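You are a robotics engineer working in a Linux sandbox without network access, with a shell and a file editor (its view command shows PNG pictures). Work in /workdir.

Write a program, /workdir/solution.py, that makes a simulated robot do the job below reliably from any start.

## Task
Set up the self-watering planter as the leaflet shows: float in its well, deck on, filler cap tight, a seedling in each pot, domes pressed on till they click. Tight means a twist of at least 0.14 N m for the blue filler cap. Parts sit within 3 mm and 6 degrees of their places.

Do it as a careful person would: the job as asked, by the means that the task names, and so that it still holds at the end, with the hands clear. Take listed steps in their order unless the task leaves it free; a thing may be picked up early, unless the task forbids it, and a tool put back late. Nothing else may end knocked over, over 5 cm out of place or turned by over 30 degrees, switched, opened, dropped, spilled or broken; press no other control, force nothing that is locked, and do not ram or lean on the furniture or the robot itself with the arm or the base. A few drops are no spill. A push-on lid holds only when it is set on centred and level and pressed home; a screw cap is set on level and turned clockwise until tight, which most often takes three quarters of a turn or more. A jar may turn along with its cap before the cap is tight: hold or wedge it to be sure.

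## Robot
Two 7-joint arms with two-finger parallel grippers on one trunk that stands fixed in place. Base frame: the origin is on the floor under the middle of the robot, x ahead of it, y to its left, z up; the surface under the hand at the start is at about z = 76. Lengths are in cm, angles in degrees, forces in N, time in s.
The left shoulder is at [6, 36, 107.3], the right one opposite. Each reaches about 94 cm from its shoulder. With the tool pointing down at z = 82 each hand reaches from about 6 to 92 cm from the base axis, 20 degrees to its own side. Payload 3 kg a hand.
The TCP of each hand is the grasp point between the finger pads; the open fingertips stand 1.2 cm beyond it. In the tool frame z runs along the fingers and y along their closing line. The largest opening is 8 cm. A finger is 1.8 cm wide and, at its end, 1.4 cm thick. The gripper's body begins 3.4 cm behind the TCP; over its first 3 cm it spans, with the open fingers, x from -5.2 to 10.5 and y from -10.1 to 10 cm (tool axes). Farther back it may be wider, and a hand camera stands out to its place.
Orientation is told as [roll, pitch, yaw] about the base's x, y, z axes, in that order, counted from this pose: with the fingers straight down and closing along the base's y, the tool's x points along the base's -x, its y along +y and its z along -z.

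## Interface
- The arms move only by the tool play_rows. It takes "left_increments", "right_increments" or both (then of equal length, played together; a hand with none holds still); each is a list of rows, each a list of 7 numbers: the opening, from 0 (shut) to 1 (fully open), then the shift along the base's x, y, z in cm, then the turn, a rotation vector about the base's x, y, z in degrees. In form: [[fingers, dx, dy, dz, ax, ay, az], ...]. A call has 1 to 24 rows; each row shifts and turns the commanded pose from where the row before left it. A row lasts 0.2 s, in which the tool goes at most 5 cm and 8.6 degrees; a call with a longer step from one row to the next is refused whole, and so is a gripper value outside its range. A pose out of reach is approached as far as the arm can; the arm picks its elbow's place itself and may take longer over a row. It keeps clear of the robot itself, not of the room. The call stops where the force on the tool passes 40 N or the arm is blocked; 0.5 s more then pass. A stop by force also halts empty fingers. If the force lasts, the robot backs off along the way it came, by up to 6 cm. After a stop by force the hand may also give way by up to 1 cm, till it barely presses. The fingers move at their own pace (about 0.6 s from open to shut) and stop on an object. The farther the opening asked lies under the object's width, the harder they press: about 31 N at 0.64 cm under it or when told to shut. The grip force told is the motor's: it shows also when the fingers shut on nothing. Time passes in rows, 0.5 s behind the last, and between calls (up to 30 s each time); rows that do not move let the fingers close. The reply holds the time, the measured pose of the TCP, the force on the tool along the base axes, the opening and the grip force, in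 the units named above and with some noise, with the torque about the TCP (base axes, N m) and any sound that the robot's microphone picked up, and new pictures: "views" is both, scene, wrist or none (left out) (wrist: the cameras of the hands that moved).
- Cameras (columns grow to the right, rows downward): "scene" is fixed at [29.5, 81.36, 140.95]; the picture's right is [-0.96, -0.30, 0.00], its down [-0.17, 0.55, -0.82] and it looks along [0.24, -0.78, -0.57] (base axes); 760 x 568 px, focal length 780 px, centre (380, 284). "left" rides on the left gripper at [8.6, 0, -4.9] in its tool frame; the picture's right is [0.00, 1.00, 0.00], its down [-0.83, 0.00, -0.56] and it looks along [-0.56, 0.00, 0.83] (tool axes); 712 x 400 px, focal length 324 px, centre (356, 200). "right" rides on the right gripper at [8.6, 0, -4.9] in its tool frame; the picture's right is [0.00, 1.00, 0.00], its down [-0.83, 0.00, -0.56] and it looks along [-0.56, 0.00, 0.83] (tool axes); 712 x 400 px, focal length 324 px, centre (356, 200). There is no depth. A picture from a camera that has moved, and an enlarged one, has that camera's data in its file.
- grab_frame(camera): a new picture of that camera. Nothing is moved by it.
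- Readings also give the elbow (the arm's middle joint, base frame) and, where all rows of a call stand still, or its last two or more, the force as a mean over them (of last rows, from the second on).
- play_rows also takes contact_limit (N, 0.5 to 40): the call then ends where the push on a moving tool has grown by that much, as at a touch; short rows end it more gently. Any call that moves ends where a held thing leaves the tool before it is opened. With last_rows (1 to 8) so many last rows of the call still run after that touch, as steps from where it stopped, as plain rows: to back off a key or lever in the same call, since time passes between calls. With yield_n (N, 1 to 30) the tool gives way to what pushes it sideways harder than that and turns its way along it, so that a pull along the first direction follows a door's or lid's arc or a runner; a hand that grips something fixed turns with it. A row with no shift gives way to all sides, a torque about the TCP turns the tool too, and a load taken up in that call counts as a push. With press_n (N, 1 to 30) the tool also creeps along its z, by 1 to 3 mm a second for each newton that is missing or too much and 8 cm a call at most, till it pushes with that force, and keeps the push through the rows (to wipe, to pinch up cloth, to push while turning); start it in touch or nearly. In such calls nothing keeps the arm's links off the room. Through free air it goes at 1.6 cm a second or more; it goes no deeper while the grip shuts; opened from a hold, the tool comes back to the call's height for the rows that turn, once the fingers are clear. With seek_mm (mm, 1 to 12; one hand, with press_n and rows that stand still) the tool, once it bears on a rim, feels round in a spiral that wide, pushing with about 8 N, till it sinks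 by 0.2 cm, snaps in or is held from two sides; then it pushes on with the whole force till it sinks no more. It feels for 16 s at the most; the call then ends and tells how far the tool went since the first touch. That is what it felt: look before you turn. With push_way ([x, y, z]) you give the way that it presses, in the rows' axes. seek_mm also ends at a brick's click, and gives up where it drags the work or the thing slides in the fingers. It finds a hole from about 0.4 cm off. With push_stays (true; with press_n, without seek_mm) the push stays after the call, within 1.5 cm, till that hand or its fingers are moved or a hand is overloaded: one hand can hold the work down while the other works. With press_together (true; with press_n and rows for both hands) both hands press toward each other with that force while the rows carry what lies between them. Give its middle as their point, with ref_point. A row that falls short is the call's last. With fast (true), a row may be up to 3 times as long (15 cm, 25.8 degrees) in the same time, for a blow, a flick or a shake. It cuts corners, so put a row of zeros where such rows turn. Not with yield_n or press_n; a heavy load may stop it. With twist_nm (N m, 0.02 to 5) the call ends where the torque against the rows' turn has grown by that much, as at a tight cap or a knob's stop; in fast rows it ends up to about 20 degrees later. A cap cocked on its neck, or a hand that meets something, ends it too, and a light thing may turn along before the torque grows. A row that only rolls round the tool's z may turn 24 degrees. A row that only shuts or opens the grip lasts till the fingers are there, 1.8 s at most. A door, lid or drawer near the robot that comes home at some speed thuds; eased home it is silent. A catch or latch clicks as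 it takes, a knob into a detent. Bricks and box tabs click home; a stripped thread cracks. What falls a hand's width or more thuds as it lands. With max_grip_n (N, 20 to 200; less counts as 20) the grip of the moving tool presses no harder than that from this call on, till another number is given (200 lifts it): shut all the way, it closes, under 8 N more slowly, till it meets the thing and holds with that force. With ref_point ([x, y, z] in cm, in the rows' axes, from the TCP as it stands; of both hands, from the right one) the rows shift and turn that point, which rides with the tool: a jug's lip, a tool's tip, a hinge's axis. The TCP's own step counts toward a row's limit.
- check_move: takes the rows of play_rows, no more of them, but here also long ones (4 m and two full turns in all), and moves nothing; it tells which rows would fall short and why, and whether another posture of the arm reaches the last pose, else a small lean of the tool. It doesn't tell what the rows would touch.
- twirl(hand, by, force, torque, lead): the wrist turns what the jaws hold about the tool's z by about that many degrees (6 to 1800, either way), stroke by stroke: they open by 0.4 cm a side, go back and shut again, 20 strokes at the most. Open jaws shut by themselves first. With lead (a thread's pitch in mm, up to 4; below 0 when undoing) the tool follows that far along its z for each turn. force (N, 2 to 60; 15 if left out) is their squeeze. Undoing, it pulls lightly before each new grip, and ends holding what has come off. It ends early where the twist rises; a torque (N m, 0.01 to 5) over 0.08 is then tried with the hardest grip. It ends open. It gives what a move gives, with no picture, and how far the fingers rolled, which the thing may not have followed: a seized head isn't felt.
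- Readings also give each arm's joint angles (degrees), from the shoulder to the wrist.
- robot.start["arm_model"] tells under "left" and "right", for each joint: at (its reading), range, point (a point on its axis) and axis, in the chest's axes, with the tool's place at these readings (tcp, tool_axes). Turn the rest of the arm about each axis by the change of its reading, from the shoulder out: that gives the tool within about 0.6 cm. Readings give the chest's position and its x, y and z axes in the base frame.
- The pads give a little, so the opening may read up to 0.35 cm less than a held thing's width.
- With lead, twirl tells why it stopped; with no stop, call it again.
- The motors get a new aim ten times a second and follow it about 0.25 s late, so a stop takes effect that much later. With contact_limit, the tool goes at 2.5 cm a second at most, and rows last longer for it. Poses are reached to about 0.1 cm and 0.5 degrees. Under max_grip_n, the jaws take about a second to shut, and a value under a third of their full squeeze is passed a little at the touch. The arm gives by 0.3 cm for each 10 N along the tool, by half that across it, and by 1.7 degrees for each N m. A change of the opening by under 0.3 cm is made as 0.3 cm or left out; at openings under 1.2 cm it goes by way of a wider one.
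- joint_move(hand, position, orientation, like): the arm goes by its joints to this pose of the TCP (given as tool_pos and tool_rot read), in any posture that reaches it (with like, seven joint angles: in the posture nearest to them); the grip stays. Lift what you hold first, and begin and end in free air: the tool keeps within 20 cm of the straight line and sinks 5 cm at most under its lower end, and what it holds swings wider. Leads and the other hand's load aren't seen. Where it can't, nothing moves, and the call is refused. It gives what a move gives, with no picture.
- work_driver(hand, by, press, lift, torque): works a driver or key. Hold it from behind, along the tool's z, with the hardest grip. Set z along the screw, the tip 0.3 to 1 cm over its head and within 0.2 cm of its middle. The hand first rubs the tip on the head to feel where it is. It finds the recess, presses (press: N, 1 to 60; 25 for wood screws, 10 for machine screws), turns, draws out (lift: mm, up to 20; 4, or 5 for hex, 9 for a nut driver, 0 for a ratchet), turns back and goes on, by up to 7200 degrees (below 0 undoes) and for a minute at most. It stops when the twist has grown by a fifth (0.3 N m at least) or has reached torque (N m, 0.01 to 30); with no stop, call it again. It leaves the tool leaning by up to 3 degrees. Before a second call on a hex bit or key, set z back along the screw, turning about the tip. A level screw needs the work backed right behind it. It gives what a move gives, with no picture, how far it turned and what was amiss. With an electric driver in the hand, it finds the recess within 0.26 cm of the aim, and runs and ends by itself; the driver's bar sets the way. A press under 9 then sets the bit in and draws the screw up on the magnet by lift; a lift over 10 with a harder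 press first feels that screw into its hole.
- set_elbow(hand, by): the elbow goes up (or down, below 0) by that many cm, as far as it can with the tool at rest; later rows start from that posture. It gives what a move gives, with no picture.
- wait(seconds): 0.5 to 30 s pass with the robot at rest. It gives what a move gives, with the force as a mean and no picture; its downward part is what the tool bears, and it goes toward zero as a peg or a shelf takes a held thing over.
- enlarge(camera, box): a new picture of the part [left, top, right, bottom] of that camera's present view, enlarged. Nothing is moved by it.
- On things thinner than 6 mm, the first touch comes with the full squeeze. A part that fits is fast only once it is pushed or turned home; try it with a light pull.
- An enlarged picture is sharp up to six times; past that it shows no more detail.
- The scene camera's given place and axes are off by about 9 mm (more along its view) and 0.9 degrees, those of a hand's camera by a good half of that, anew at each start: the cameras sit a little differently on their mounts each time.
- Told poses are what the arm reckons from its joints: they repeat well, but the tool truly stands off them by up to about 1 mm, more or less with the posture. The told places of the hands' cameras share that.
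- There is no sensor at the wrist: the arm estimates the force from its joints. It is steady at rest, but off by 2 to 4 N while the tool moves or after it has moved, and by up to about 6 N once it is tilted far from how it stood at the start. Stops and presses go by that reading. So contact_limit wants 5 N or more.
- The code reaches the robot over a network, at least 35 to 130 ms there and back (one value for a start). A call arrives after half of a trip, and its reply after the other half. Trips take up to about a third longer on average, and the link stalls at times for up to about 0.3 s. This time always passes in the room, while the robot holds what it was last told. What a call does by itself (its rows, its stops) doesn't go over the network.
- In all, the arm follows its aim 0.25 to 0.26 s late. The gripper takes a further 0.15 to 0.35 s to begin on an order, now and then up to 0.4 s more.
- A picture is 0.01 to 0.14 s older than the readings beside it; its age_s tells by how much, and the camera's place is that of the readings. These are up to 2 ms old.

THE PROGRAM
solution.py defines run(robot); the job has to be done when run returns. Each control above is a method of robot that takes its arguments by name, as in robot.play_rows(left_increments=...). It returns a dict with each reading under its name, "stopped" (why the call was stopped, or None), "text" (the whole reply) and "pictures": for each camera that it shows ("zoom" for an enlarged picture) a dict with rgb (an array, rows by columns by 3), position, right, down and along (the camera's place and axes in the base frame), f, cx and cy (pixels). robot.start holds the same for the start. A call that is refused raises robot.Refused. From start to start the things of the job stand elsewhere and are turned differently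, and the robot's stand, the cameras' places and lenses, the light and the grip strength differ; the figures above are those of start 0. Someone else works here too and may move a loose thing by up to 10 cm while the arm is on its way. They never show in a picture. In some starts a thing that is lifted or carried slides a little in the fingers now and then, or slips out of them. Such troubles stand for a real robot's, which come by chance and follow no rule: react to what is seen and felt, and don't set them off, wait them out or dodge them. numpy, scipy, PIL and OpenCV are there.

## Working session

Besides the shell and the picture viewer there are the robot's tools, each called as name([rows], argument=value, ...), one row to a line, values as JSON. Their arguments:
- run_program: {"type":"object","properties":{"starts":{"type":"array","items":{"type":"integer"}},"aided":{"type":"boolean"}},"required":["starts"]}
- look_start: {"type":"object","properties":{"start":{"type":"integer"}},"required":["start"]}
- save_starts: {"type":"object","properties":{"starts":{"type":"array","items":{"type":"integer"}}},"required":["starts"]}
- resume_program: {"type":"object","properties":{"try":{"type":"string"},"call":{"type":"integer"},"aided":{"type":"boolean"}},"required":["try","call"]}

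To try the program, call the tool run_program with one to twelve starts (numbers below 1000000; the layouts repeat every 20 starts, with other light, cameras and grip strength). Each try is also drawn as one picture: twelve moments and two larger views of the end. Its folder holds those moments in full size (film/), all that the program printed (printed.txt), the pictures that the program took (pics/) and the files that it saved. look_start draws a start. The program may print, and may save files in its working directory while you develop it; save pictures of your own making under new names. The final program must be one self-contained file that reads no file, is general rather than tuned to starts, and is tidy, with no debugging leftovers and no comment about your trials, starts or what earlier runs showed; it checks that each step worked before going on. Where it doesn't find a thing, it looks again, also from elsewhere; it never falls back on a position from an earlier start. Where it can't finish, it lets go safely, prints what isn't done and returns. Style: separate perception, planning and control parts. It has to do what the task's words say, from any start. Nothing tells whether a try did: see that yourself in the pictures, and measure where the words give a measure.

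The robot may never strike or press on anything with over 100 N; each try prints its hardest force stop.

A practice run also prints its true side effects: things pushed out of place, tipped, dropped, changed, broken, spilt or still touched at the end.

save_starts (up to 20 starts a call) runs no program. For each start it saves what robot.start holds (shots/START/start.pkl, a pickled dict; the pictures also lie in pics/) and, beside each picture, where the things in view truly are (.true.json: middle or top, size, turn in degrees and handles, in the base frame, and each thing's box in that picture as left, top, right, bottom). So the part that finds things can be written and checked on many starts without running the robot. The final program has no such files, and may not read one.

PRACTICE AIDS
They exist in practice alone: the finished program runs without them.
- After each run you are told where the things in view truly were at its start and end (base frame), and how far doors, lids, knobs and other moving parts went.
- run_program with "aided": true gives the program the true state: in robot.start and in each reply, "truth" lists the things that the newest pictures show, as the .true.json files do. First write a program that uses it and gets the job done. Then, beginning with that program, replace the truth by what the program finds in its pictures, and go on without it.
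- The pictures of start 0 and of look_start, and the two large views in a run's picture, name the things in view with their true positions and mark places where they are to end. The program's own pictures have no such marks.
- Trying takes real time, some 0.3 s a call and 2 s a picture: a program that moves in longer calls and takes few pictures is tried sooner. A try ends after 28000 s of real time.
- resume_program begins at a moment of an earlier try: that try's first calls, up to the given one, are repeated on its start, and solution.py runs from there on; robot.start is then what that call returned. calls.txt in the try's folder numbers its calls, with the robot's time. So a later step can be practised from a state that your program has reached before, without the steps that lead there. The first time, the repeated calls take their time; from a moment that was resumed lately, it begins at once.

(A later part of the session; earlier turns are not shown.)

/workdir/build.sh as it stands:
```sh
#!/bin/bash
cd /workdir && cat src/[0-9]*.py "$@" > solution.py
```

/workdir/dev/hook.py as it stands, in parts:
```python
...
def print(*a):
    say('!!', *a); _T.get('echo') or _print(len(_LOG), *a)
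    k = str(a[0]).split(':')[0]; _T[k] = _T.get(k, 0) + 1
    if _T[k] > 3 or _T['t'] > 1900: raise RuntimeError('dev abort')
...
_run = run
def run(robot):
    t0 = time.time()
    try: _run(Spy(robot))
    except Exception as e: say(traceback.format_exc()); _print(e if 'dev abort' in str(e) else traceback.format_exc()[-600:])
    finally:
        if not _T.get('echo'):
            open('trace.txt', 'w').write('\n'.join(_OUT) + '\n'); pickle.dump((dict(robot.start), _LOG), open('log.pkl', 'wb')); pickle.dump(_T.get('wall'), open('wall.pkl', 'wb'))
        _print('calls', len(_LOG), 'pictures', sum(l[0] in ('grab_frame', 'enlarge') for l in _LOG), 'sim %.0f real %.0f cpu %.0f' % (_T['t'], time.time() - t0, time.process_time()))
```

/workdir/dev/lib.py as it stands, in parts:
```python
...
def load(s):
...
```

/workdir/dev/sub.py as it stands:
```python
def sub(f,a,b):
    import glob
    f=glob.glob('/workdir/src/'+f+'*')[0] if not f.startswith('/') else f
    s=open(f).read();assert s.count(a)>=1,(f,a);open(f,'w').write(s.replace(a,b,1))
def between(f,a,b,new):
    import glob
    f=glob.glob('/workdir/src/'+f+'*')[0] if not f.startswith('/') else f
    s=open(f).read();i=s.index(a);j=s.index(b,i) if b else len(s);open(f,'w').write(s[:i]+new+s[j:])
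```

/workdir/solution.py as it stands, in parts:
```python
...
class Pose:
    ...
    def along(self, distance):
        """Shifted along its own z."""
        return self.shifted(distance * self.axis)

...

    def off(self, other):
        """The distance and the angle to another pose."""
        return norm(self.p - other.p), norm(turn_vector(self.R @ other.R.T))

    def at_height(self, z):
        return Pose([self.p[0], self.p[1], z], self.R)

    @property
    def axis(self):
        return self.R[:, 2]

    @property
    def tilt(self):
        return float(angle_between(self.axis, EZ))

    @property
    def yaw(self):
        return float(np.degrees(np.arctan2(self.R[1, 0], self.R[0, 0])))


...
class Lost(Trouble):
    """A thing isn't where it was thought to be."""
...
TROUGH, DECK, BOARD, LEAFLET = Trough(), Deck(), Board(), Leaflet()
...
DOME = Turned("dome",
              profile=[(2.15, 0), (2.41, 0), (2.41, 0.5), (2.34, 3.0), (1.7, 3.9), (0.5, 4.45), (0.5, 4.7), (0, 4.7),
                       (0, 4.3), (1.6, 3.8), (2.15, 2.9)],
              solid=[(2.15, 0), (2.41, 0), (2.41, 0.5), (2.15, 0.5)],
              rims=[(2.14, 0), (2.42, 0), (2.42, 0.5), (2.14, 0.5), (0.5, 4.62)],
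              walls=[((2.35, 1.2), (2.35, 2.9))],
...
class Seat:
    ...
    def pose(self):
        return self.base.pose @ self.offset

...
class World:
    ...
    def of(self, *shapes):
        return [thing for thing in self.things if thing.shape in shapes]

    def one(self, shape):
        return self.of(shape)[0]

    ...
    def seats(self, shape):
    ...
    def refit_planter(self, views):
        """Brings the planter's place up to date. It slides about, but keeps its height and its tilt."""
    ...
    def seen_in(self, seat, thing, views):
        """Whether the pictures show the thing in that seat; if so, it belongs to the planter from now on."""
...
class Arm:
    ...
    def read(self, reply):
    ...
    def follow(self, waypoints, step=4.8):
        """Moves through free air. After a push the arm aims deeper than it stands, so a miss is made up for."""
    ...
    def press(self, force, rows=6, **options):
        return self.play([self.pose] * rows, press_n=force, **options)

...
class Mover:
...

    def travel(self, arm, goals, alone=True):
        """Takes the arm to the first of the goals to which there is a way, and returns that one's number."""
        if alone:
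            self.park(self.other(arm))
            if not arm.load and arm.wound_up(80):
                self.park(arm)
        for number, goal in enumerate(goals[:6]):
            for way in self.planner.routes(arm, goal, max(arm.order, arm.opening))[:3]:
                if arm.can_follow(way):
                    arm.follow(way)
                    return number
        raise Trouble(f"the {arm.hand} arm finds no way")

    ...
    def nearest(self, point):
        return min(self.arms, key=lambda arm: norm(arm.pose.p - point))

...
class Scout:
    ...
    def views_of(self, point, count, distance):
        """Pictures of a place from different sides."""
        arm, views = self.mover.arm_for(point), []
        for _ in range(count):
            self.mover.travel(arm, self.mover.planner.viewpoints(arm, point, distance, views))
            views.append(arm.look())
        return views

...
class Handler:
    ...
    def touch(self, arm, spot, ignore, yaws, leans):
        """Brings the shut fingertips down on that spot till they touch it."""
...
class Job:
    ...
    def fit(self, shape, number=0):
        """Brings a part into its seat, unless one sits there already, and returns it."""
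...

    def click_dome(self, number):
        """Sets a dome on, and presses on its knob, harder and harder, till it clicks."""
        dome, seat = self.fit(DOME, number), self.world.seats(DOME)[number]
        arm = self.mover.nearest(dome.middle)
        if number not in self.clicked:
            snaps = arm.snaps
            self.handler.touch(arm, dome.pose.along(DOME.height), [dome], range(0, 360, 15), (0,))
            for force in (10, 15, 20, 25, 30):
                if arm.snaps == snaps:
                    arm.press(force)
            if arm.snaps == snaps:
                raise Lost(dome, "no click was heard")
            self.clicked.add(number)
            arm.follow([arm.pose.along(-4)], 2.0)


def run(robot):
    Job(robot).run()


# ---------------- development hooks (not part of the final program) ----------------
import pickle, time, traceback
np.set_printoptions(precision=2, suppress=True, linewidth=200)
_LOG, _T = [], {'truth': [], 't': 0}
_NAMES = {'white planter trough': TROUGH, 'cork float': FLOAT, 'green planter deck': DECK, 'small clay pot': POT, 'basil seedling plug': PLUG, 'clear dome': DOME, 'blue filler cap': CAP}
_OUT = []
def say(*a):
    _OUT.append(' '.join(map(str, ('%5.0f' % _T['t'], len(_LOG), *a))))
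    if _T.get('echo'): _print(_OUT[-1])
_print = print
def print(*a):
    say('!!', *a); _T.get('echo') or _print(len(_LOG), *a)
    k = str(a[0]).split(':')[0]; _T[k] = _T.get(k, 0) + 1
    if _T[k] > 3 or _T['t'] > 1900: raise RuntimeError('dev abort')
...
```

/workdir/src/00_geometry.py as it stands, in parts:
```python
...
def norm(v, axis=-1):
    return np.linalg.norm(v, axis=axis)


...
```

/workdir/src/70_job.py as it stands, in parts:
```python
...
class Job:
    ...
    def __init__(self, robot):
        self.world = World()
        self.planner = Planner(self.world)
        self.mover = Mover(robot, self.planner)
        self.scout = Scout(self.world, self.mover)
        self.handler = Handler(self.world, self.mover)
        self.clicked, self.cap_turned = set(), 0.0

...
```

```bash
cd /workdir && cat > /tmp/e.py <<'EOF'
exec(open('/workdir/dev/sub.py').read())
sub('70',"self.clicked, self.cap_turned = set(), 0.0","self.snaps_before, self.cap_turned = {}, 0.0")
between('70',"    def click_dome(self, number):","def run(robot):",'''    def click_dome(self, number):
        """Sets a dome on, and presses on its knob, harder and harder, till it clicks."""
        def clicked():
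            return self.mover.snaps > self.snaps_before[number]

        seat = self.world.seats(DOME)[number]
        if number not in self.snaps_before or not any(map(seat.holds, self.world.of(DOME))):
            self.snaps_before[number] = self.mover.snaps
        dome = self.fit(DOME, number)
        if not clicked():
            arm = self.mover.nearest(dome.middle)
            self.handler.touch(arm, dome.pose.along(DOME.height), [dome], range(0, 360, 15), (0,))
            for force in (10, 15, 20, 25, 30):
                if not clicked():
                    arm.press(force)
            arm.follow([arm.pose.along(-4)], 2.0)
            if not clicked():
                raise Lost(dome, "no click was heard")

    def look_over(self):
        """Sees that the domes are all still on; one that is not is put on anew."""
        world = self.world
        for number in range(3):
            self.click_dome(number)
        views = self.scout.views_of(world.one(DECK).middle, 2, 24)
        world.refit_planter(views)
        for seat in world.seats(DOME):
            dome = next(filter(seat.holds, world.of(DOME)))
            if not world.seen_in(seat, dome, views):
                raise Lost(dome, "a dome does not sit as it should")


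''')
sub('62','''    def travel(self, arm, goals, alone=True):''','''    @property
    def snaps(self):
        """How many clicks have been heard so far."""
        return sum(arm.snaps for arm in self.arms)

    def travel(self, arm, goals, alone=True):''')
EOF
python /tmp/e.py && ./build.sh dev/hook.py && python -c "
import ast;ast.parse(open('solution.py').read())
import solution" && python -m pyflakes solution.py 2>/dev/null | head; free -m
```

```text
               total        used        free      shared  buff/cache   available
Mem:            3984         375        3335          13         503        3609
Swap:              0           0           0
```

run_program(starts=[3,5,6,7,10,11,12], aided=true)

```text
start 3: the program ran to its end; ended at 753 s after 471 calls; force stops 0; side effects: none; picture: runs/020_start3/film.png
truly, at the start (base frame, cm): white planter trough middle [56.1, -10.3, 80.0], turned -90.0 degrees; cork float middle [74.8, -14.1, 78.8], turned 162.0 degrees; green planter deck middle [67.1, -10.2, 79.3], turned -90.0 degrees; small clay pot middle [53.2, 18.3, 79.1], turned -19.0 degrees; basil seedling plug middle [54.0, 8.7, 80.4], turned -90.0 degrees; small clay pot middle [61.1, 16.0, 79.1], turned -90.0 degrees; basil seedling plug middle [61.2, 8.8, 80.4], turned -90.0 degrees; small clay pot middle [68.3, 16.0, 79.1], turned -90.0 degrees; basil seedling plug middle [68.4, 8.8, 80.4], turned -90.0 degrees; clear dome middle [56.1, -32.5, 79.4], turned -23.0 degrees; clear dome middle [64.6, -31.8, 79.4], turned -121.0 degrees; clear dome middle [73.9, -33.8, 78.9], turned -160.0 degrees; blue filler cap middle [73.8, -22.3, 76.7], turned 101.0 degrees; planter leaflet middle [81.4, 10.6, 89.3],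 turned -90.0 degrees; potting work board middle [61.3, -10.2, 77.1], turned -90.0 degrees; coffee pot middle [62.0, -51.3, 80.5], turned 90.0 degrees
truly, at the end (base frame, cm): white planter trough middle [56.1, -10.3, 80.0], turned -90.0 degrees; green planter deck middle [56.1, -10.2, 83.4], turned -90.0 degrees; small clay pot middle [56.1, -1.4, 81.9], turned -4.0 degrees; basil seedling plug middle [56.1, -14.0, 83.6], turned -104.0 degrees; small clay pot middle [56.0, -7.7, 81.9], turned -89.0 degrees; basil seedling plug middle [56.0, -7.8, 83.6], turned -60.0 degrees; small clay pot middle [56.1, -14.1, 81.9], turned -74.0 degrees; basil seedling plug middle [55.9, -1.4, 83.6], turned -90.0 degrees; clear dome middle [56.1, -1.4, 86.3], turned -8.0 degrees; clear dome middle [56.0, -7.7, 86.3], turned -79.0 degrees; clear dome middle [56.1, -14.1, 86.3], turned -84.0 degrees; blue filler cap middle [56.1, -20.6, 84.1], turned 101.0 degrees; lighter trigger middle [56.5, 55.6, 78.8], slid to -0.0 (shut 0.0, open 0.3); candle lighter middle [56.3, 54.1, 77.2], turned -100.0 degrees; coffee pot middle [62.0, -51.3, 80.5], turned 90.0 degrees; candle snuffer middle [62.7, 51.3, 78.2], turned -92.0 degrees
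truly, parts that move: lighter trigger slides from 0 (shut) to 3 (open) mm: -0 at the start, -0 to -0 on the way, -0 at the end; soda stand head slides from 0 (shut) to 150 (open) mm: 0 at the start, 0 to 0 on the way, 0 at the end; coffee mill crank turns from 0 (shut) to 360 (open) degrees: 0 at the start, 0 to 0 on the way, 0 at the end
289 To put seedling 1 in: the seedling does not sit as it should.
471 The planter is set up.
calls 471 pictures 107 sim 753 real 1517 cpu 69

start 5: the program ran to its end; ended at 807 s after 485 calls; force stops 0; side effects: none; picture: runs/020_start5/film.png
truly, at the start (base frame, cm): white planter trough middle [61.3, 10.0, 80.0], turned -90.0 degrees; cork float middle [80.6, -6.2, 78.8], turned 119.0 degrees; green planter deck middle [72.3, 10.0, 79.3], turned -90.0 degrees; small clay pot middle [52.7, 31.7, 78.0], turned -82.0 degrees; basil seedling plug middle [60.4, 26.6, 80.4], turned -96.0 degrees; small clay pot middle [66.5, 36.2, 79.1], turned -90.0 degrees; basil seedling plug middle [66.9, 30.6, 80.4], turned 11.0 degrees; small clay pot middle [73.7, 36.2, 79.1], turned -90.0 degrees; basil seedling plug middle [73.7, 29.0, 80.4], turned -90.0 degrees; clear dome middle [54.7, -20.6, 78.9], turned -110.0 degrees; clear dome middle [67.0, -12.1, 79.4], turned -10.0 degrees; clear dome middle [73.4, -6.8, 79.4], turned -85.0 degrees; blue filler cap middle [78.5, 2.0, 76.7], turned 92.0 degrees; soda stand head middle [93.0, 2.0, 114.5], slid to 0.0 (shut 0.0, open 15.0); soda siphon stand gas button middle [93.0, 2.0, 117.0], slid to -0.0 (shut 0.0, open 0.6); coffee pot middle [67.0, -31.3, 80.5], turned 90.0 degrees
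truly, at the end (base frame, cm): white planter trough middle [61.4, 10.0, 80.0], turned -90.0 degrees; green planter deck middle [61.3, 9.9, 83.4], turned -90.0 degrees; small clay pot middle [61.3, 5.9, 81.9], turned -64.0 degrees; basil seedling plug middle [61.3, 5.9, 83.6], turned -79.0 degrees; small clay pot middle [61.4, 18.7, 81.9], turned -60.0 degrees; basil seedling plug middle [61.3, 12.5, 83.6], turned 38.0 degrees; small clay pot middle [61.4, 12.4, 81.9], turned -131.0 degrees; basil seedling plug middle [61.3, 18.7, 83.6], turned -90.0 degrees; clear dome middle [61.4, 18.7, 86.3], turned -98.0 degrees; clear dome middle [61.4, 12.4, 86.3], turned 65.0 degrees; clear dome middle [61.3, 5.9, 86.3], turned -56.0 degrees; blue filler cap middle [61.3, -0.5, 84.1], turned -114.0 degrees; music box lid middle [66.8, -68.0, 84.0], turned to -0.0 degrees (shut 0.0, open 100.0); coffee pot middle [67.0, -31.3, 80.5], turned 90.0 degrees
truly, parts that move: soda stand head slides from 0 (shut) to 150 (open) mm: 0 at the start, 0 to 0 on the way, 0 at the end; soda siphon stand gas button slides from 0 (shut) to 6 (open) mm: -0 at the start, -0 to -0 on the way, -0 at the end; music box lid turns from 0 (shut) to 100 (open) degrees: -0 at the start, -0 to -0 on the way, -0 at the end; coffee mill crank turns from 0 (shut) to 360 (open) degrees: 0 at the start, 0 to 0 on the way, 0 at the end; lighter trigger slides from 0 (shut) to 3 (open) mm: -0 at the start, -0 to -0 on the way, -0 at the end
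485 The planter is set up.
calls 485 pictures 109 sim 807 real 1629 cpu 67

start 6: the program ran to its end; ended at 893 s after 524 calls; force stops 0; side effects: none; picture: runs/020_start6/film.png
truly, at the start (base frame, cm): white planter trough middle [49.1, -5.2, 80.0], turned 93.0 degrees; cork float middle [68.9, -19.3, 78.8], turned 64.0 degrees; green planter deck middle [62.3, -5.0, 79.3], turned -90.0 degrees; small clay pot middle [49.3, 21.2, 79.1], turned -90.0 degrees; basil seedling plug middle [41.0, 13.5, 77.6], turned -91.0 degrees; small clay pot middle [56.5, 21.2, 79.1], turned -90.0 degrees; basil seedling plug middle [56.5, 14.0, 80.4], turned -90.0 degrees; small clay pot middle [63.7, 21.2, 79.1], turned -90.0 degrees; basil seedling plug middle [63.7, 14.0, 80.4], turned -90.0 degrees; clear dome middle [51.1, -28.7, 79.4], turned 20.0 degrees; clear dome middle [59.4, -24.9, 79.4], turned 92.0 degrees; clear dome middle [67.2, -33.8, 79.0], turned -176.0 degrees; blue filler cap middle [68.8, -26.4, 76.7], turned 106.0 degrees; planter leaflet middle [76.4, 15.6, 89.3], turned -90.0 degrees; potting work board middle [56.5, -5.0, 77.1], turned -90.0 degrees; soda stand head middle [83.0, -13.0, 114.5], slid to 0.0 (shut 0.0, open 15.0)
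truly, at the end (base frame, cm): white planter trough middle [49.2, -5.1, 80.0], turned 93.0 degrees; green planter deck middle [49.1, -5.0, 83.4], turned 93.0 degrees; small clay pot middle [49.5, -13.8, 81.9], turned -90.0 degrees; basil seedling plug middle [48.9, -1.0, 83.6], turned -59.0 degrees; small clay pot middle [49.1, -7.4, 81.9], turned -87.0 degrees; basil seedling plug middle [49.1, -7.3, 83.6], turned -136.0 degrees; small clay pot middle [48.8, -1.0, 81.9], turned -135.0 degrees; basil seedling plug middle [49.5, -13.8, 83.6], turned -99.0 degrees; clear dome middle [49.5, -13.8, 86.3], turned 35.0 degrees; clear dome middle [49.1, -7.4, 86.3], turned 47.0 degrees; clear dome middle [48.8, -1.0, 86.3], turned 78.0 degrees; blue filler cap middle [48.5, 5.3, 84.1], turned 107.0 degrees; coffee pot middle [57.0, -46.3, 80.5], turned 90.0 degrees; lighter trigger middle [51.5, 60.6, 78.8], slid to -0.0 (shut 0.0, open 0.3); candle snuffer middle [57.7, 56.3, 78.2], turned -92.0 degrees; candle lighter middle [51.3, 59.1, 77.2], turned -100.0 degrees
truly, parts that move: soda stand head slides from 0 (shut) to 150 (open) mm: 0 at the start, 0 to 0 on the way, 0 at the end; lighter trigger slides from 0 (shut) to 3 (open) mm: -0 at the start, -0 to -0 on the way, -0 at the end; coffee mill crank turns from 0 (shut) to 360 (open) degrees: 0 at the start, 0 to 0 on the way, 0 at the end
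313 To put seedling 2 in: the seedling can't be set down the way it is held.
339 To put seedling 2 in: the seedling can't be set down the way it is held.
524 The planter is set up.
calls 524 pictures 114 sim 893 real 1697 cpu 80

start 7: the program ran to its end; ended at 912 s after 565 calls; force stops 0; side effects: none; picture: runs/020_start7/film.png
truly, at the start (base frame, cm): white planter trough middle [51.3, 10.0, 80.0], turned -90.0 degrees; cork float middle [53.8, -9.8, 79.9], turned 79.0 degrees; green planter deck middle [62.3, 10.0, 79.3], turned -90.0 degrees; small clay pot middle [46.7, 37.8, 79.1], turned 87.0 degrees; basil seedling plug middle [49.3, 29.0, 80.4], turned -90.0 degrees; small clay pot middle [56.5, 36.2, 79.1], turned -90.0 degrees; basil seedling plug middle [56.5, 29.0, 80.4], turned -90.0 degrees; small clay pot middle [63.7, 36.2, 79.1], turned -90.0 degrees; basil seedling plug middle [63.7, 29.0, 80.4], turned -90.0 degrees; clear dome middle [47.2, -21.8, 78.9], turned 78.0 degrees; clear dome middle [61.0, -14.5, 79.4], turned -62.0 degrees; clear dome middle [69.8, -17.4, 78.3], turned 169.0 degrees; blue filler cap middle [68.6, -7.1, 76.7], turned 160.0 degrees; coffee pot middle [57.0, -31.3, 80.5], turned 90.0 degrees; planter leaflet middle [76.4, 30.6, 89.3], turned -90.0 degrees; potting work board middle [56.5, 10.0, 77.1], turned -90.0 degrees
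truly, at the end (base frame, cm): white planter trough middle [51.5, 9.9, 80.0], turned -90.0 degrees; green planter deck middle [51.5, 9.8, 83.4], turned -90.0 degrees; small clay pot middle [51.3, 5.8, 81.9], turned 129.0 degrees; basil seedling plug middle [51.4, 5.8, 83.6], turned -106.0 degrees; small clay pot middle [51.6, 18.6, 81.9], turned -61.0 degrees; basil seedling plug middle [51.5, 12.1, 83.6], turned -61.0 degrees; small clay pot middle [51.5, 12.1, 81.9], turned -45.0 degrees; basil seedling plug middle [51.5, 18.6, 83.6], turned -91.0 degrees; clear dome middle [51.3, 5.8, 86.3], turned 87.0 degrees; clear dome middle [51.6, 18.6, 86.3], turned -62.0 degrees; clear dome middle [51.5, 12.1, 86.3], turned 110.0 degrees; blue filler cap middle [51.4, -0.6, 84.1], turned 160.0 degrees; music box lid middle [56.8, -68.0, 84.0], turned to -0.0 degrees (shut 0.0, open 100.0); coffee pot middle [57.0, -31.3, 80.5], turned 90.0 degrees; music box middle [57.0, -68.0, 79.7], turned -90.0 degrees; candle snuffer middle [57.7, 71.3, 78.2], turned -92.0 degrees
truly, parts that move: music box lid turns from 0 (shut) to 100 (open) degrees: -0 at the start, -0 to -0 on the way, -0 at the end; coffee mill crank turns from 0 (shut) to 360 (open) degrees: 0 at the start, 0 to 0 on the way, 0 at the end
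205 To put pot 1 in: the pot slipped out of the fingers.
270 To put pot 3 in: the right arm finds no way.
512 To press dome 3 on: no click was heard.
535 To press dome 3 on: no click was heard.
565 The planter is set up.
calls 565 pictures 121 sim 912 real 1835 cpu 77

start 10: the program ran to its end; ended at 725 s after 454 calls; force stops 0; side effects: none; picture: runs/020_start10/film.png
truly, at the start (base frame, cm): white planter trough middle [66.3, -10.0, 80.0], turned -90.0 degrees; cork float middle [74.1, -39.5, 79.9], turned 2.0 degrees; green planter deck middle [77.3, -10.0, 79.3], turned -90.0 degrees; small clay pot middle [62.7, 18.4, 79.1], turned -127.0 degrees; basil seedling plug middle [62.8, 11.8, 80.4], turned -93.0 degrees; small clay pot middle [71.5, 16.2, 79.1], turned -90.0 degrees; basil seedling plug middle [73.4, 8.5, 80.4], turned -50.0 degrees; small clay pot middle [77.7, 19.1, 79.1], turned 12.0 degrees; basil seedling plug middle [78.7, 9.0, 80.4], turned -90.0 degrees; clear dome middle [65.3, -34.7, 79.4], turned 92.0 degrees; clear dome middle [86.9, -25.2, 78.3], turned -81.0 degrees; clear dome middle [74.2, -32.9, 79.4], turned 159.0 degrees; blue filler cap middle [67.0, -28.8, 77.8], turned -90.0 degrees; planter leaflet middle [91.4, 10.6, 89.3], turned -90.0 degrees; candle snuffer middle [72.7, 51.3, 78.2], turned -92.0 degrees; lighter trigger middle [66.6, 55.5, 78.8], slid to -0.0 (shut 0.0, open 0.3)
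truly, at the end (base frame, cm): white planter trough middle [66.4, -10.0, 80.0], turned -90.0 degrees; green planter deck middle [66.3, -10.1, 83.4], turned -90.0 degrees; small clay pot middle [66.2, -7.8, 81.9], turned -113.0 degrees; basil seedling plug middle [66.2, -7.9, 83.6], turned -125.0 degrees; small clay pot middle [66.3, -1.3, 81.9], turned -75.0 degrees; basil seedling plug middle [66.3, -1.2, 83.6], turned -50.0 degrees; small clay pot middle [66.3, -14.1, 81.9], turned 42.0 degrees; basil seedling plug middle [66.2, -14.2, 83.6], turned -45.0 degrees; clear dome middle [66.3, -1.3, 86.3], turned 107.0 degrees; clear dome middle [66.3, -14.1, 86.3], turned -24.0 degrees; clear dome middle [66.2, -7.8, 86.3], turned 158.0 degrees; blue filler cap middle [66.2, -20.5, 84.1], turned -177.0 degrees; lighter trigger middle [66.6, 55.5, 78.8], slid to -0.0 (shut 0.0, open 0.3); candle lighter middle [66.3, 54.1, 77.2], turned -100.0 degrees; coffee pot middle [72.0, -51.3, 80.5], turned 90.0 degrees
truly, parts that move: lighter trigger slides from 0 (shut) to 3 (open) mm: -0 at the start, -0 to -0 on the way, -0 at the end; coffee mill crank turns from 0 (shut) to 360 (open) degrees: 0 at the start, 0 to 0 on the way, 0 at the end
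454 The planter is set up.
calls 454 pictures 104 sim 725 real 1502 cpu 60

start 11: the program ran to its end; ended at 843 s after 511 calls; force stops 0; side effects: none; picture: runs/020_start11/film.png
truly, at the start (base frame, cm): white planter trough middle [61.3, -5.0, 80.0], turned -90.0 degrees; cork float middle [75.0, -24.3, 79.9], turned -109.0 degrees; green planter deck middle [72.3, -5.0, 79.3], turned -90.0 degrees; small clay pot middle [58.0, 23.2, 79.1], turned 127.0 degrees; basil seedling plug middle [51.3, 13.7, 77.6], turned -110.0 degrees; small clay pot middle [66.8, 23.8, 79.1], turned 65.0 degrees; basil seedling plug middle [63.2, 12.8, 80.4], turned 64.0 degrees; small clay pot middle [73.7, 21.2, 79.1], turned -90.0 degrees; basil seedling plug middle [73.7, 14.0, 80.4], turned -90.0 degrees; clear dome middle [57.7, -35.7, 79.0], turned -93.0 degrees; clear dome middle [64.9, -25.2, 79.4], turned 88.0 degrees; clear dome middle [80.9, -28.6, 78.3], turned -67.0 degrees; blue filler cap middle [82.0, -22.2, 76.7], turned -84.0 degrees; potting work board middle [66.5, -5.0, 77.1], turned -90.0 degrees; coffee pot middle [67.0, -46.3, 80.5], turned 90.0 degrees; planter leaflet middle [86.4, 15.6, 89.3], turned -90.0 degrees
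truly, at the end (base frame, cm): white planter trough middle [61.3, -5.0, 80.0], turned -90.0 degrees; green planter deck middle [61.3, -4.9, 83.4], turned -90.0 degrees; small clay pot middle [61.3, 3.9, 81.9], turned 127.0 degrees; basil seedling plug middle [61.0, -9.0, 83.6], turned 0.0 degrees; small clay pot middle [61.3, -2.5, 81.9], turned 65.0 degrees; basil seedling plug middle [61.3, -2.4, 83.6], turned 78.0 degrees; small clay pot middle [61.2, -9.0, 81.9], turned -45.0 degrees; basil seedling plug middle [61.2, 3.9, 83.6], turned -120.0 degrees; clear dome middle [61.3, -2.5, 86.3], turned -111.0 degrees; clear dome middle [61.3, 3.9, 86.3], turned 86.0 degrees; clear dome middle [61.2, -9.0, 86.3], turned -9.0 degrees; blue filler cap middle [61.2, -15.3, 84.1], turned -146.0 degrees; lighter trigger middle [61.5, 60.6, 78.8], slid to -0.0 (shut 0.0, open 0.3); coffee pot middle [67.0, -46.3, 80.5], turned 90.0 degrees; candle lighter middle [61.3, 59.1, 77.2], turned -100.0 degrees; candle snuffer middle [67.7, 56.3, 78.2], turned -92.0 degrees
truly, parts that move: lighter trigger slides from 0 (shut) to 3 (open) mm: -0 at the start, -0 to -0 on the way, -0 at the end; soda stand head slides from 0 (shut) to 150 (open) mm: 0 at the start, 0 to 0 on the way, 0 at the end; soda siphon stand gas button slides from 0 (shut) to 6 (open) mm: -0 at the start, -0 to -0 on the way, -0 at the end; coffee mill crank turns from 0 (shut) to 360 (open) degrees: 0 at the start, 0 to 0 on the way, 0 at the end
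317 To put seedling 3 in: the seedling lies otherwise than planned for.
358 To put seedling 3 in: the seedling can't be set down the way it is held.
511 The planter is set up.
calls 511 pictures 116 sim 842 real 1642 cpu 72

start 12: the program ran to its end; ended at 858 s after 519 calls; force stops 0; side effects: none; picture: runs/020_start12/film.png
truly, at the start (base frame, cm): white planter trough middle [63.1, 4.9, 80.0], turned -107.0 degrees; cork float middle [79.9, -27.0, 78.8], turned 103.0 degrees; green planter deck middle [77.3, 5.0, 79.3], turned -90.0 degrees; small clay pot middle [62.5, 32.5, 79.1], turned -124.0 degrees; basil seedling plug middle [64.3, 24.0, 80.4], turned -90.0 degrees; small clay pot middle [74.1, 38.9, 78.0], turned -18.0 degrees; basil seedling plug middle [71.5, 24.0, 80.4], turned -90.0 degrees; small clay pot middle [78.7, 31.2, 79.1], turned -90.0 degrees; basil seedling plug middle [76.9, 21.8, 80.4], turned -3.0 degrees; clear dome middle [61.8, -16.9, 79.4], turned -47.0 degrees; clear dome middle [87.7, -24.0, 78.3], turned 133.0 degrees; clear dome middle [84.9, -14.5, 78.3], turned -29.0 degrees; blue filler cap middle [70.6, -13.5, 77.8], turned 55.0 degrees; coffee pot middle [72.0, -36.3, 80.5], turned 90.0 degrees; soda stand head middle [98.0, -3.0, 114.5], slid to 0.0 (shut 0.0, open 15.0); soda siphon stand gas button middle [98.0, -3.0, 117.0], slid to -0.0 (shut 0.0, open 0.6)
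truly, at the end (base frame, cm): white planter trough middle [65.1, 4.9, 80.0], turned -93.0 degrees; green planter deck middle [65.2, 4.8, 83.4], turned -93.0 degrees; small clay pot middle [65.6, 13.6, 81.9], turned -124.0 degrees; basil seedling plug middle [65.1, 0.6, 83.6], turned -106.0 degrees; small clay pot middle [65.1, 0.8, 81.9], turned 116.0 degrees; basil seedling plug middle [65.3, 7.1, 83.6], turned -60.0 degrees; small clay pot middle [65.3, 7.2, 81.9], turned -61.0 degrees; basil seedling plug middle [65.5, 13.6, 83.6], turned -3.0 degrees; clear dome middle [65.6, 13.6, 86.3], turned -61.0 degrees; clear dome middle [65.1, 0.8, 86.3], turned -62.0 degrees; clear dome middle [65.3, 7.2, 86.3], turned 32.0 degrees; blue filler cap middle [64.7, -5.5, 84.1], turned 57.0 degrees
truly, parts that move: soda stand head slides from 0 (shut) to 150 (open) mm: 0 at the start, 0 to 0 on the way, 0 at the end; soda siphon stand gas button slides from 0 (shut) to 6 (open) mm: -0 at the start, -0 to -0 on the way, -0 at the end; coffee mill crank turns from 0 (shut) to 360 (open) degrees: 0 at the start, 0 to 0 on the way, 0 at the end; lighter trigger slides from 0 (shut) to 3 (open) mm: -0 at the start, -0 to -0 on the way, -0 at the end
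519 The planter is set up.
calls 519 pictures 114 sim 858 real 1687 cpu 60
```

```bash
cd /workdir; cp solution.py dev/solution_020.py; grep -n -B14 -A25 '!! To put seedling 1' runs/020_start3/trace.txt | cut -c1-220
```

```text
82-  442 260   lowered left 0.06 off [ 0.04 -0.    0.06] F [ 0.3 -0.9 -0.1] op 4.6 dq 3
83-  446 263   planter ['0.64', '0.64']  err[-0.09  0.08  0.  ] tilt 0.1/0 yaw0.4
84-  446 263   seen_in pot True [(0.78, 0.79, [-0.02, -0.03, 0.0], 0.2), (0.8, 0.81, [-0.05, -0.09, 0.02], 1.0)]
85-  446 263 == put seedling 1 in
86-  446 263 take left seedling cost 3.3 [68.4  8.9 82. ] y-0 l[ 0. -0.] -> [56.  -1.4 80.3] tilt 0>0
87-  453 267   refit seedling 1 s0.70 m0.68 n2 [68.51  8.83 80.26] t0  err[ 0.11  0.03 -0.14] tilt 0.0/0
88-  458 270   refit seedling 1 s0.74 m0.72 n2 [68.51  8.83 80.27] t0  err[ 0.11  0.03 -0.13] tilt 0.0/0
89-  458 270   refit seedling 2 s0.79 m0.78 n2 [68.51  8.83 80.26] t0  err[ 0.11  0.03 -0.14] tilt 0.0/0
90-  470 280   held seedling m0.71 slid [-0.01  0.   -0.01] [ 0.03 -0.05  0.  ]  err[ 0.15 -0.01 -0.11] tilt 0.3/0
91-  470 281   planter ['0.72', '0.72']  err[-0.05  0.11 -0.02] tilt 0.1/0 yaw0.4
92-  470 281   base pot ['0.77'] [55.98 -1.39 81.87]  err[-0.02  0.01 -0.03] tilt 0.1/0
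93-  481 286   lowered left -0.03 off [-0.05 -0.01 -0.03] F [-0.8 -2.1 -0.6] op 3.21 dq 0
94-  485 289   planter ['0.70', '0.70']  err[-0.06  0.15 -0.01] tilt 0.2/0 yaw0.3
95-  485 289   seen_in seedling False [(0.43, 0.42, [0.01, -0.09, -0.03], 0.3), (0.59, 0.63, [0.06, -0.22, 0.51], 7.7)]
96:  485 289 !! To put seedling 1 in: the seedling does not sit as it should.
97-  499 300   planter ['0.77', '0.77']  err[-0.08  0.11 -0.  ] tilt 0.3/0 yaw0.3
98-  499 300   seen_in seedling True [(0.58, 0.64, [0.02, -0.1, -0.02], 0.2), (0.57, 0.63, [0.0, -0.23, 0.06], 1.5)]
99-  499 300 == put seedling 2 in
100-  499 300 take right seedling cost 3.5 [61.2  8.8 82. ] y15 l[ 0. -0.] -> [56.  -7.8 80.3] tilt 0>0
101-  506 304   refit seedling 1 s0.70 m0.70 n2 [61.25  8.81 80.29] t0  err[ 0.05  0.01 -0.11] tilt 0.0/0
102-  510 307   refit seedling 1 s0.69 m0.70 n2 [61.26  8.79 80.3 ] t0  err[ 0.06 -0.01 -0.1 ] tilt 0.0/0
103-  510 307   refit seedling 2 s0.77 m0.77 n2 [61.25  8.8  80.3 ] t0  err[ 0.05 -0.   -0.1 ] tilt 0.0/0
104-  524 317   held seedling m0.72 slid [ 0.01 -0.01  0.33] [ 0.   -0.07  0.  ]  err[-0.03  0.01  0.1 ] tilt 0.1/0
105-  524 318   planter ['0.77', '0.77']  err[-0.08  0.14 -0.01] tilt 0.3/0 yaw0.3
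106-  524 318   base pot ['0.81'] [55.95 -7.73 81.89]  err[-0.05  0.07 -0.01] tilt 0.3/0
107-  535 323   lowered left 0.07 off [-0.02 -0.05  0.07] F [-0.7  0.8  1.2] op 3.1 dq 6
108-  539 326   planter ['0.77', '0.77']  err[-0.07  0.13 -0.01] tilt 0.4/0 yaw0.2
109-  539 326   seen_in seedling True [(0.49, 0.48, [-0.0, -0.04, -0.01], 0.0), (0.54, 0.56, [0.05, -0.16, 0.43], 5.5)]
110-  539 326 == put seedling 3 in
111-  539 326 take right seedling cost 3.5 [54.   8.8 82. ] y-30 l[ 0. -0.] -> [ 56.  -14.2  80.3] tilt 0>0
112-  544 330   refit seedling 1 s0.70 m0.70 n2 [54.04  8.73 80.29] t0  err[ 0.04  0.03 -0.11] tilt 0.0/0
113-  549 333   refit seedling 1 s0.65 m0.67 n9 [54.05  8.74 80.31] t0  err[ 0.05  0.04 -0.09] tilt 0.0/0
114-  549 333   refit seedling 2 s0.74 m0.75 n2 [54.04  8.74 80.31] t0  err[ 0.04  0.04 -0.09] tilt 0.0/0
115-  563 343   held seedling m0.69 slid [-0.03  0.03 -0.05] [-0.01 -0.04 -0.  ]  err[-0.01 -0.03 -0.05] tilt 0.5/0
116-  563 344   planter ['0.77', '0.77']  err[-0.1   0.14 -0.  ] tilt 0.4/0 yaw0.3
117-  563 344   base pot ['0.81'] [ 56.02 -14.16  81.91]  err[-0.08  0.04  0.01] tilt 0.4/0
118-  574 349   lowered left -0.01 off [ 0.02  0.05 -0.01] F [-0.1  2.9 -0.2] op 3.21 dq 19
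119-  577 352   planter ['0.78', '0.78']  err[-0.07  0.14 -0.01] tilt 0.4/0 yaw0.3
120-  577 352   seen_in seedling True [(0.48, 0.49, [-0.05, -0.0, -0.03], 0.1), (0.51, 0.53, [-0.14, -0.05, 0.25], 4.7)]
121-  577 352 == press dome 1 on
```

```bash
cd /workdir && sed -n '/== press dome 3/,$p' runs/020_start7/trace.txt | cut -c1-240
```

```text
  766 470 == press dome 3 on
  766 470 take left dome cost 11.4 [ 47.2 -21.9  79.2] y-62 l[ -2. -14.] -> [51.3  5.9 84. ] tilt 16>0
  771 474   refit dome 1 s0.79 m0.80 n2 [ 47.27 -21.84  78.87] t16  err[ 0.07 -0.04 -0.03] tilt 16.1/16
  775 477   refit dome 1 s0.76 m0.78 n2 [ 47.24 -21.81  78.88] t16  err[ 0.04 -0.01 -0.02] tilt 16.3/16
  775 477   refit dome 2 s0.82 m0.82 n2 [ 47.26 -21.83  78.87] t16  err[ 0.06 -0.03 -0.03] tilt 16.2/16
  789 487   held dome m0.67 slid [-0.02 -0.04 -0.02] [-0.01  0.11  0.  ]  err[-0.13  0.12  0.02] tilt 0.3/0
  789 488   planter ['0.77', '0.77']  err[-0.   -0.09 -0.03] tilt 0.2/0 yaw-0.2
  789 488   base pot ['0.78'] [51.36  5.8  81.86]  err[ 0.06  0.   -0.04] tilt 0.2/0
  800 492    play_rows {'contact_limit': 6.0} stopped in row 23 (left hand): the force on the tool changed by as much as was asked [51.33, 5.96, 86.7] [-0.7, -0.4, 1.8]
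  801 493   lowered left 0.09 off [ 0.   -0.    0.09] F [-0.6 -0.4  1.7] op 4.56 dq 53
  805 496   planter ['0.69', '0.69']  err[ 0.01 -0.12 -0.03] tilt 0.2/0 yaw-0.3
  805 496   seen_in dome True [(0.71, 0.71, [0.08, 0.07, 0.03], 0.3), (0.72, 0.71, [0.15, 0.13, 0.03], 0.4)]
  814 499   unwound left [ -7. -39. -12. 152.  -8.  66. -13.]
  823 505    play_rows {'contact_limit': 6.0} stopped in row 10 (left hand): the force on the tool changed by as much as was asked [51.4, 5.72, 89.95] [0.7, 1.4, 1.9]
  835 512 !! To press dome 3 on: no click was heard.
  848 522   planter ['0.66', '0.65']  err[ 0.08 -0.01 -0.02] tilt 0.3/0 yaw-0.3
  848 522   seen_in dome True [(0.68, 0.64, [0.04, 0.01, 0.02], 0.1), (0.77, 0.73, [0.15, 0.08, -0.09], 0.2)]
  857 528    play_rows {'contact_limit': 6.0} stopped in row 12 (left hand): the force on the tool changed by as much as was asked [51.51, 5.8, 89.79] [0.9, -1.0, 1.0]
  868 535 !! To press dome 3 on: no click was heard.
  884 545   planter ['0.65', '0.65']  err[ 0.   -0.05 -0.01] tilt 0.3/0 yaw-0.3
  884 545   seen_in dome True [(0.69, 0.65, [0.06, 0.01, -0.01], 0.2), (0.77, 0.74, [0.17, 0.06, -0.11], 0.2)]
  893 551    play_rows {'contact_limit': 6.0} stopped in row 11 (left hand): the force on the tool changed by as much as was asked [51.46, 5.79, 89.8] [0.7, -1.5, 1.5]
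  900 555    play_rows {'press_n': 25} heard: snap [51.54, 5.76, 89.8] [-3.9, 1.6, 24.7]
  902 557 == look it all over
  908 563   planter ['0.68', '0.68']  err[ 0.04 -0.08 -0.01] tilt 0.3/0 yaw-0.1
  908 563   seen_in dome True [(0.67, 0.73, [0.02, 0.03, -0.1], 0.3), (0.67, 0.73, [0.02, 0.07, -0.21], 0.5)]
  908 563   seen_in dome True [(0.81, 0.79, [0.06, 0.01, -0.07], 0.3), (0.81, 0.79, [0.08, 0.03, -0.13], 0.4)]
  908 563   seen_in dome True [(0.77, 0.76, [0.03, -0.11, -0.04], 0.2), (0.78, 0.77, [0.04, -0.16, -0.05], 0.4)]
  908 563 == clear the left hand
  912 565 == clear the right hand
  912 565 !! The planter is set up.
```

```bash
cd /workdir && cat > dev/presses.py <<'EOF'
import pickle,sys,numpy as np
for run in sys.argv[1:]:
    start,log=pickle.load(open(f'/workdir/runs/{run}/log.pkl','rb'))
    truth=None;print('##',run)
    for i,(n,k,r) in enumerate(log,1):
        if isinstance(r,str): continue
        if r.get('truth'): truth=r['truth']
        if n=='play_rows' and 'press_n' in k and 'push_way' not in k:
            h='left' if 'left_increments' in k else 'right'
            p=np.array(r[h+'_tool_pos'])
            d=min([t for t in truth if t['name']=='clear dome'],key=lambda t:np.linalg.norm(np.array(t['centre'])-p))
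            pot=min([t for t in truth if 'clay' in t['name']],key=lambda t:np.linalg.norm(np.array(t['centre'])-p))
            print(i,h[0],k['press_n'],p,r[h+'_tool_rot'],r[h+'_contact_force'],r.get('heard'),'| dome',d['centre'],d['tilt'],'pot',pot['centre'],pot['tilt'])
EOF
python dev/presses.py 020_start7 020_start3 020_start5| cut -c1-200
```

```text
## 020_start7
430 l 10 [51.48 18.57 89.94] [-0.1, -0.3, 29.7] [-0.2, 0.0, 11.4] None | dome [51.5, 18.6, 86.4] 0 pot [51.4, 18.6, 81.9] 0
431 l 15 [51.48 18.58 89.93] [-0.2, -0.3, 29.7] [0.0, -0.8, 15.2] None | dome [51.5, 18.6, 86.4] 0 pot [51.4, 18.6, 81.9] 0
432 l 20 [51.53 18.54 89.82] [-0.2, -0.3, 29.7] [-1.6, 0.6, 16.5] snap | dome [51.5, 18.6, 86.3] 0 pot [51.5, 18.6, 81.9] 0
466 l 10 [51.42 12.31 89.92] [0.5, 0.0, -45.4] [-1.8, 0.9, 10.3] None | dome [51.5, 12.2, 86.4] 0 pot [51.4, 12.2, 81.9] 0
467 l 15 [51.45 12.28 89.89] [0.6, -0.1, -45.4] [-1.6, 1.7, 14.9] None | dome [51.5, 12.1, 86.3] 1 pot [51.4, 12.2, 81.9] 0
468 l 20 [51.37 12.32 89.81] [0.6, 0.0, -45.4] [-4.8, 3.8, 20.7] snap | dome [51.5, 12.2, 86.3] 0 pot [51.4, 12.2, 81.9] 0
506 l 10 [51.43  5.71 89.93] [0.3, 0.0, -45.2] [-0.1, 2.4, 10.7] None | dome [51.5, 5.6, 86.4] 0 pot [51.3, 5.8, 81.9] 0
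507 l 15 [51.45  5.68 89.8 ] [0.3, -0.1, -45.2] [-0.5, 0.9, 15.2] None | dome [51.6, 5.6, 86.2] 0 pot [51.3, 5.8, 81.9] 0
508 l 20 [51.46  5.68 89.8 ] [0.3, -0.2, -45.2] [-2.0, 1.9, 19.6] None | dome [51.6, 5.6, 86.2] 0 pot [51.3, 5.8, 81.9] 0
509 l 25 [51.48  5.67 89.8 ] [0.4, -0.2, -45.2] [-3.7, 3.3, 26.0] None | dome [51.6, 5.6, 86.2] 0 pot [51.4, 5.8, 81.9] 0
510 l 30 [51.51  5.65 89.8 ] [0.4, -0.3, -45.2] [-4.6, 4.0, 30.1] None | dome [51.6, 5.6, 86.2] 0 pot [51.4, 5.8, 81.9] 0
529 l 10 [51.54  5.78 89.79] [-0.1, -0.2, 44.4] [-1.3, 0.4, 9.3] None | dome [51.5, 5.7, 86.2] 0 pot [51.3, 5.8, 81.9] 0
530 l 15 [51.55  5.78 89.78] [-0.3, -0.3, 44.4] [-1.6, 0.5, 15.2] None | dome [51.5, 5.6, 86.2] 0 pot [51.3, 5.8, 81.9] 0
531 l 20 [51.55  5.76 89.79] [-0.3, -0.3, 44.4] [-3.0, 1.5, 19.5] None | dome [51.5, 5.6, 86.2] 0 pot [51.3, 5.8, 81.9] 0
532 l 25 [51.59  5.74 89.79] [-0.4, -0.3, 44.4] [-4.8, 3.1, 25.7] None | dome [51.6, 5.6, 86.2] 0 pot [51.4, 5.8, 81.9] 0
533 l 30 [51.6   5.72 89.79] [-0.5, -0.4, 44.4] [-2.6, 3.4, 29.5] None | dome [51.6, 5.6, 86.2] 0 pot [51.4, 5.8, 81.9] 0
552 l 10 [51.46  5.79 89.8 ] [-0.3, -0.3, 44.7] [0.0, -1.2, 10.0] None | dome [51.5, 5.6, 86.2] 0 pot [51.3, 5.8, 81.9] 0
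553 l 15 [51.48  5.78 89.79] [-0.4, -0.3, 44.7] [-2.0, -0.1, 16.1] None | dome [51.5, 5.6, 86.2] 0 pot [51.4, 5.8, 81.9] 0
554 l 20 [51.5   5.77 89.79] [-0.4, -0.3, 44.6] [-3.3, 1.0, 20.3] None | dome [51.6, 5.6, 86.2] 0 pot [51.4, 5.8, 81.9] 0
555 l 25 [51.54  5.76 89.8 ] [-0.5, -0.4, 44.6] [-3.9, 1.6, 24.7] snap | dome [51.6, 5.6, 86.2] 0 pot [51.4, 5.7, 81.9] 0
## 020_start3
384 r 10 [55.99 -1.32 89.94] [0.3, -0.4, -29.9] [-2.1, 0.0, 9.9] None | dome [56.0, -1.4, 86.4] 0 pot [56.0, -1.4, 81.9] 0
385 r 15 [56.09 -1.26 89.9 ] [0.0, -0.7, -29.9] [-3.5, 0.0, 14.5] None | dome [56.1, -1.4, 86.3] 1 pot [56.0, -1.4, 81.9] 0
386 r 20 [56.04 -1.26 89.82] [0.0, -0.7, -29.9] [-5.1, -1.9, 20.5] snap | dome [56.1, -1.4, 86.2] 0 pot [56.1, -1.4, 81.9] 0
420 r 10 [55.98 -7.74 89.94] [0.5, -0.8, -44.8] [-1.8, 2.1, 9.9] None | dome [56.0, -7.7, 86.4] 0 pot [56.0, -7.7, 81.9] 0
421 r 15 [56.06 -7.68 89.92] [0.6, -0.8, -44.8] [-3.0, 1.0, 15.7] None | dome [56.1, -7.7, 86.3] 1 pot [56.0, -7.7, 81.9] 0
422 r 20 [56.03 -7.71 89.83] [0.5, -0.8, -44.8] [-4.8, 0.4, 19.1] snap | dome [56.0, -7.7, 86.3] 0 pot [56.0, -7.7, 81.9] 0
459 r 10 [ 56.12 -13.95  89.92] [-0.6, -0.4, 45.0] [-1.1, -1.2, 10.0] None | dome [56.1, -14.0, 86.4] 0 pot [56.1, -14.1, 81.9] 0
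460 r 15 [ 56.14 -13.94  89.92] [-0.6, -0.4, 45.0] [-1.7, -1.4, 14.1] None | dome [56.1, -14.0, 86.4] 0 pot [56.1, -14.1, 81.9] 0
461 r 20 [ 56.07 -13.97  89.82] [-0.7, -0.5, 45.0] [-3.4, -1.6, 20.0] snap | dome [56.1, -14.1, 86.3] 0 pot [56.1, -14.1, 81.9] 0
## 020_start5
395 l 10 [61.32 18.76 89.94] [0.0, -0.3, 0.0] [1.4, -0.4, 7.2] None | dome [61.4, 18.7, 86.4] 0 pot [61.4, 18.7, 81.9] 0
396 l 15 [61.37 18.76 89.93] [0.0, -0.5, 0.0] [-0.6, -0.1, 14.5] None | dome [61.4, 18.7, 86.4] 0 pot [61.4, 18.7, 81.9] 0
397 l 20 [61.35 18.77 89.82] [0.0, -0.5, 0.0] [-1.3, 0.3, 19.0] snap | dome [61.4, 18.7, 86.3] 0 pot [61.4, 18.7, 81.9] 0
431 l 10 [61.22 12.31 89.95] [-0.4, -0.6, 44.6] [-0.3, -0.8, 9.1] None | dome [61.4, 12.4, 86.4] 0 pot [61.3, 12.4, 81.9] 0
432 l 15 [61.24 12.27 89.83] [-0.5, -0.7, 44.6] [-2.6, 1.0, 15.6] snap | dome [61.4, 12.3, 86.3] 0 pot [61.4, 12.4, 81.9] 0
469 r 10 [61.33  6.03 89.94] [-0.3, -0.6, 30.1] [0.3, -1.4, 10.0] None | dome [61.3, 5.9, 86.4] 0 pot [61.3, 5.8, 81.9] 0
470 r 15 [61.34  6.06 89.96] [-0.3, -0.6, 30.1] [-0.6, -2.2, 15.0] None | dome [61.3, 5.9, 86.4] 0 pot [61.3, 5.8, 81.9] 0
471 r 20 [61.33  6.05 89.86] [-0.3, -0.7, 30.1] [-2.7, -3.4, 20.0] snap | dome [61.3, 5.9, 86.3] 0 pot [61.3, 5.9, 81.9] 0
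```

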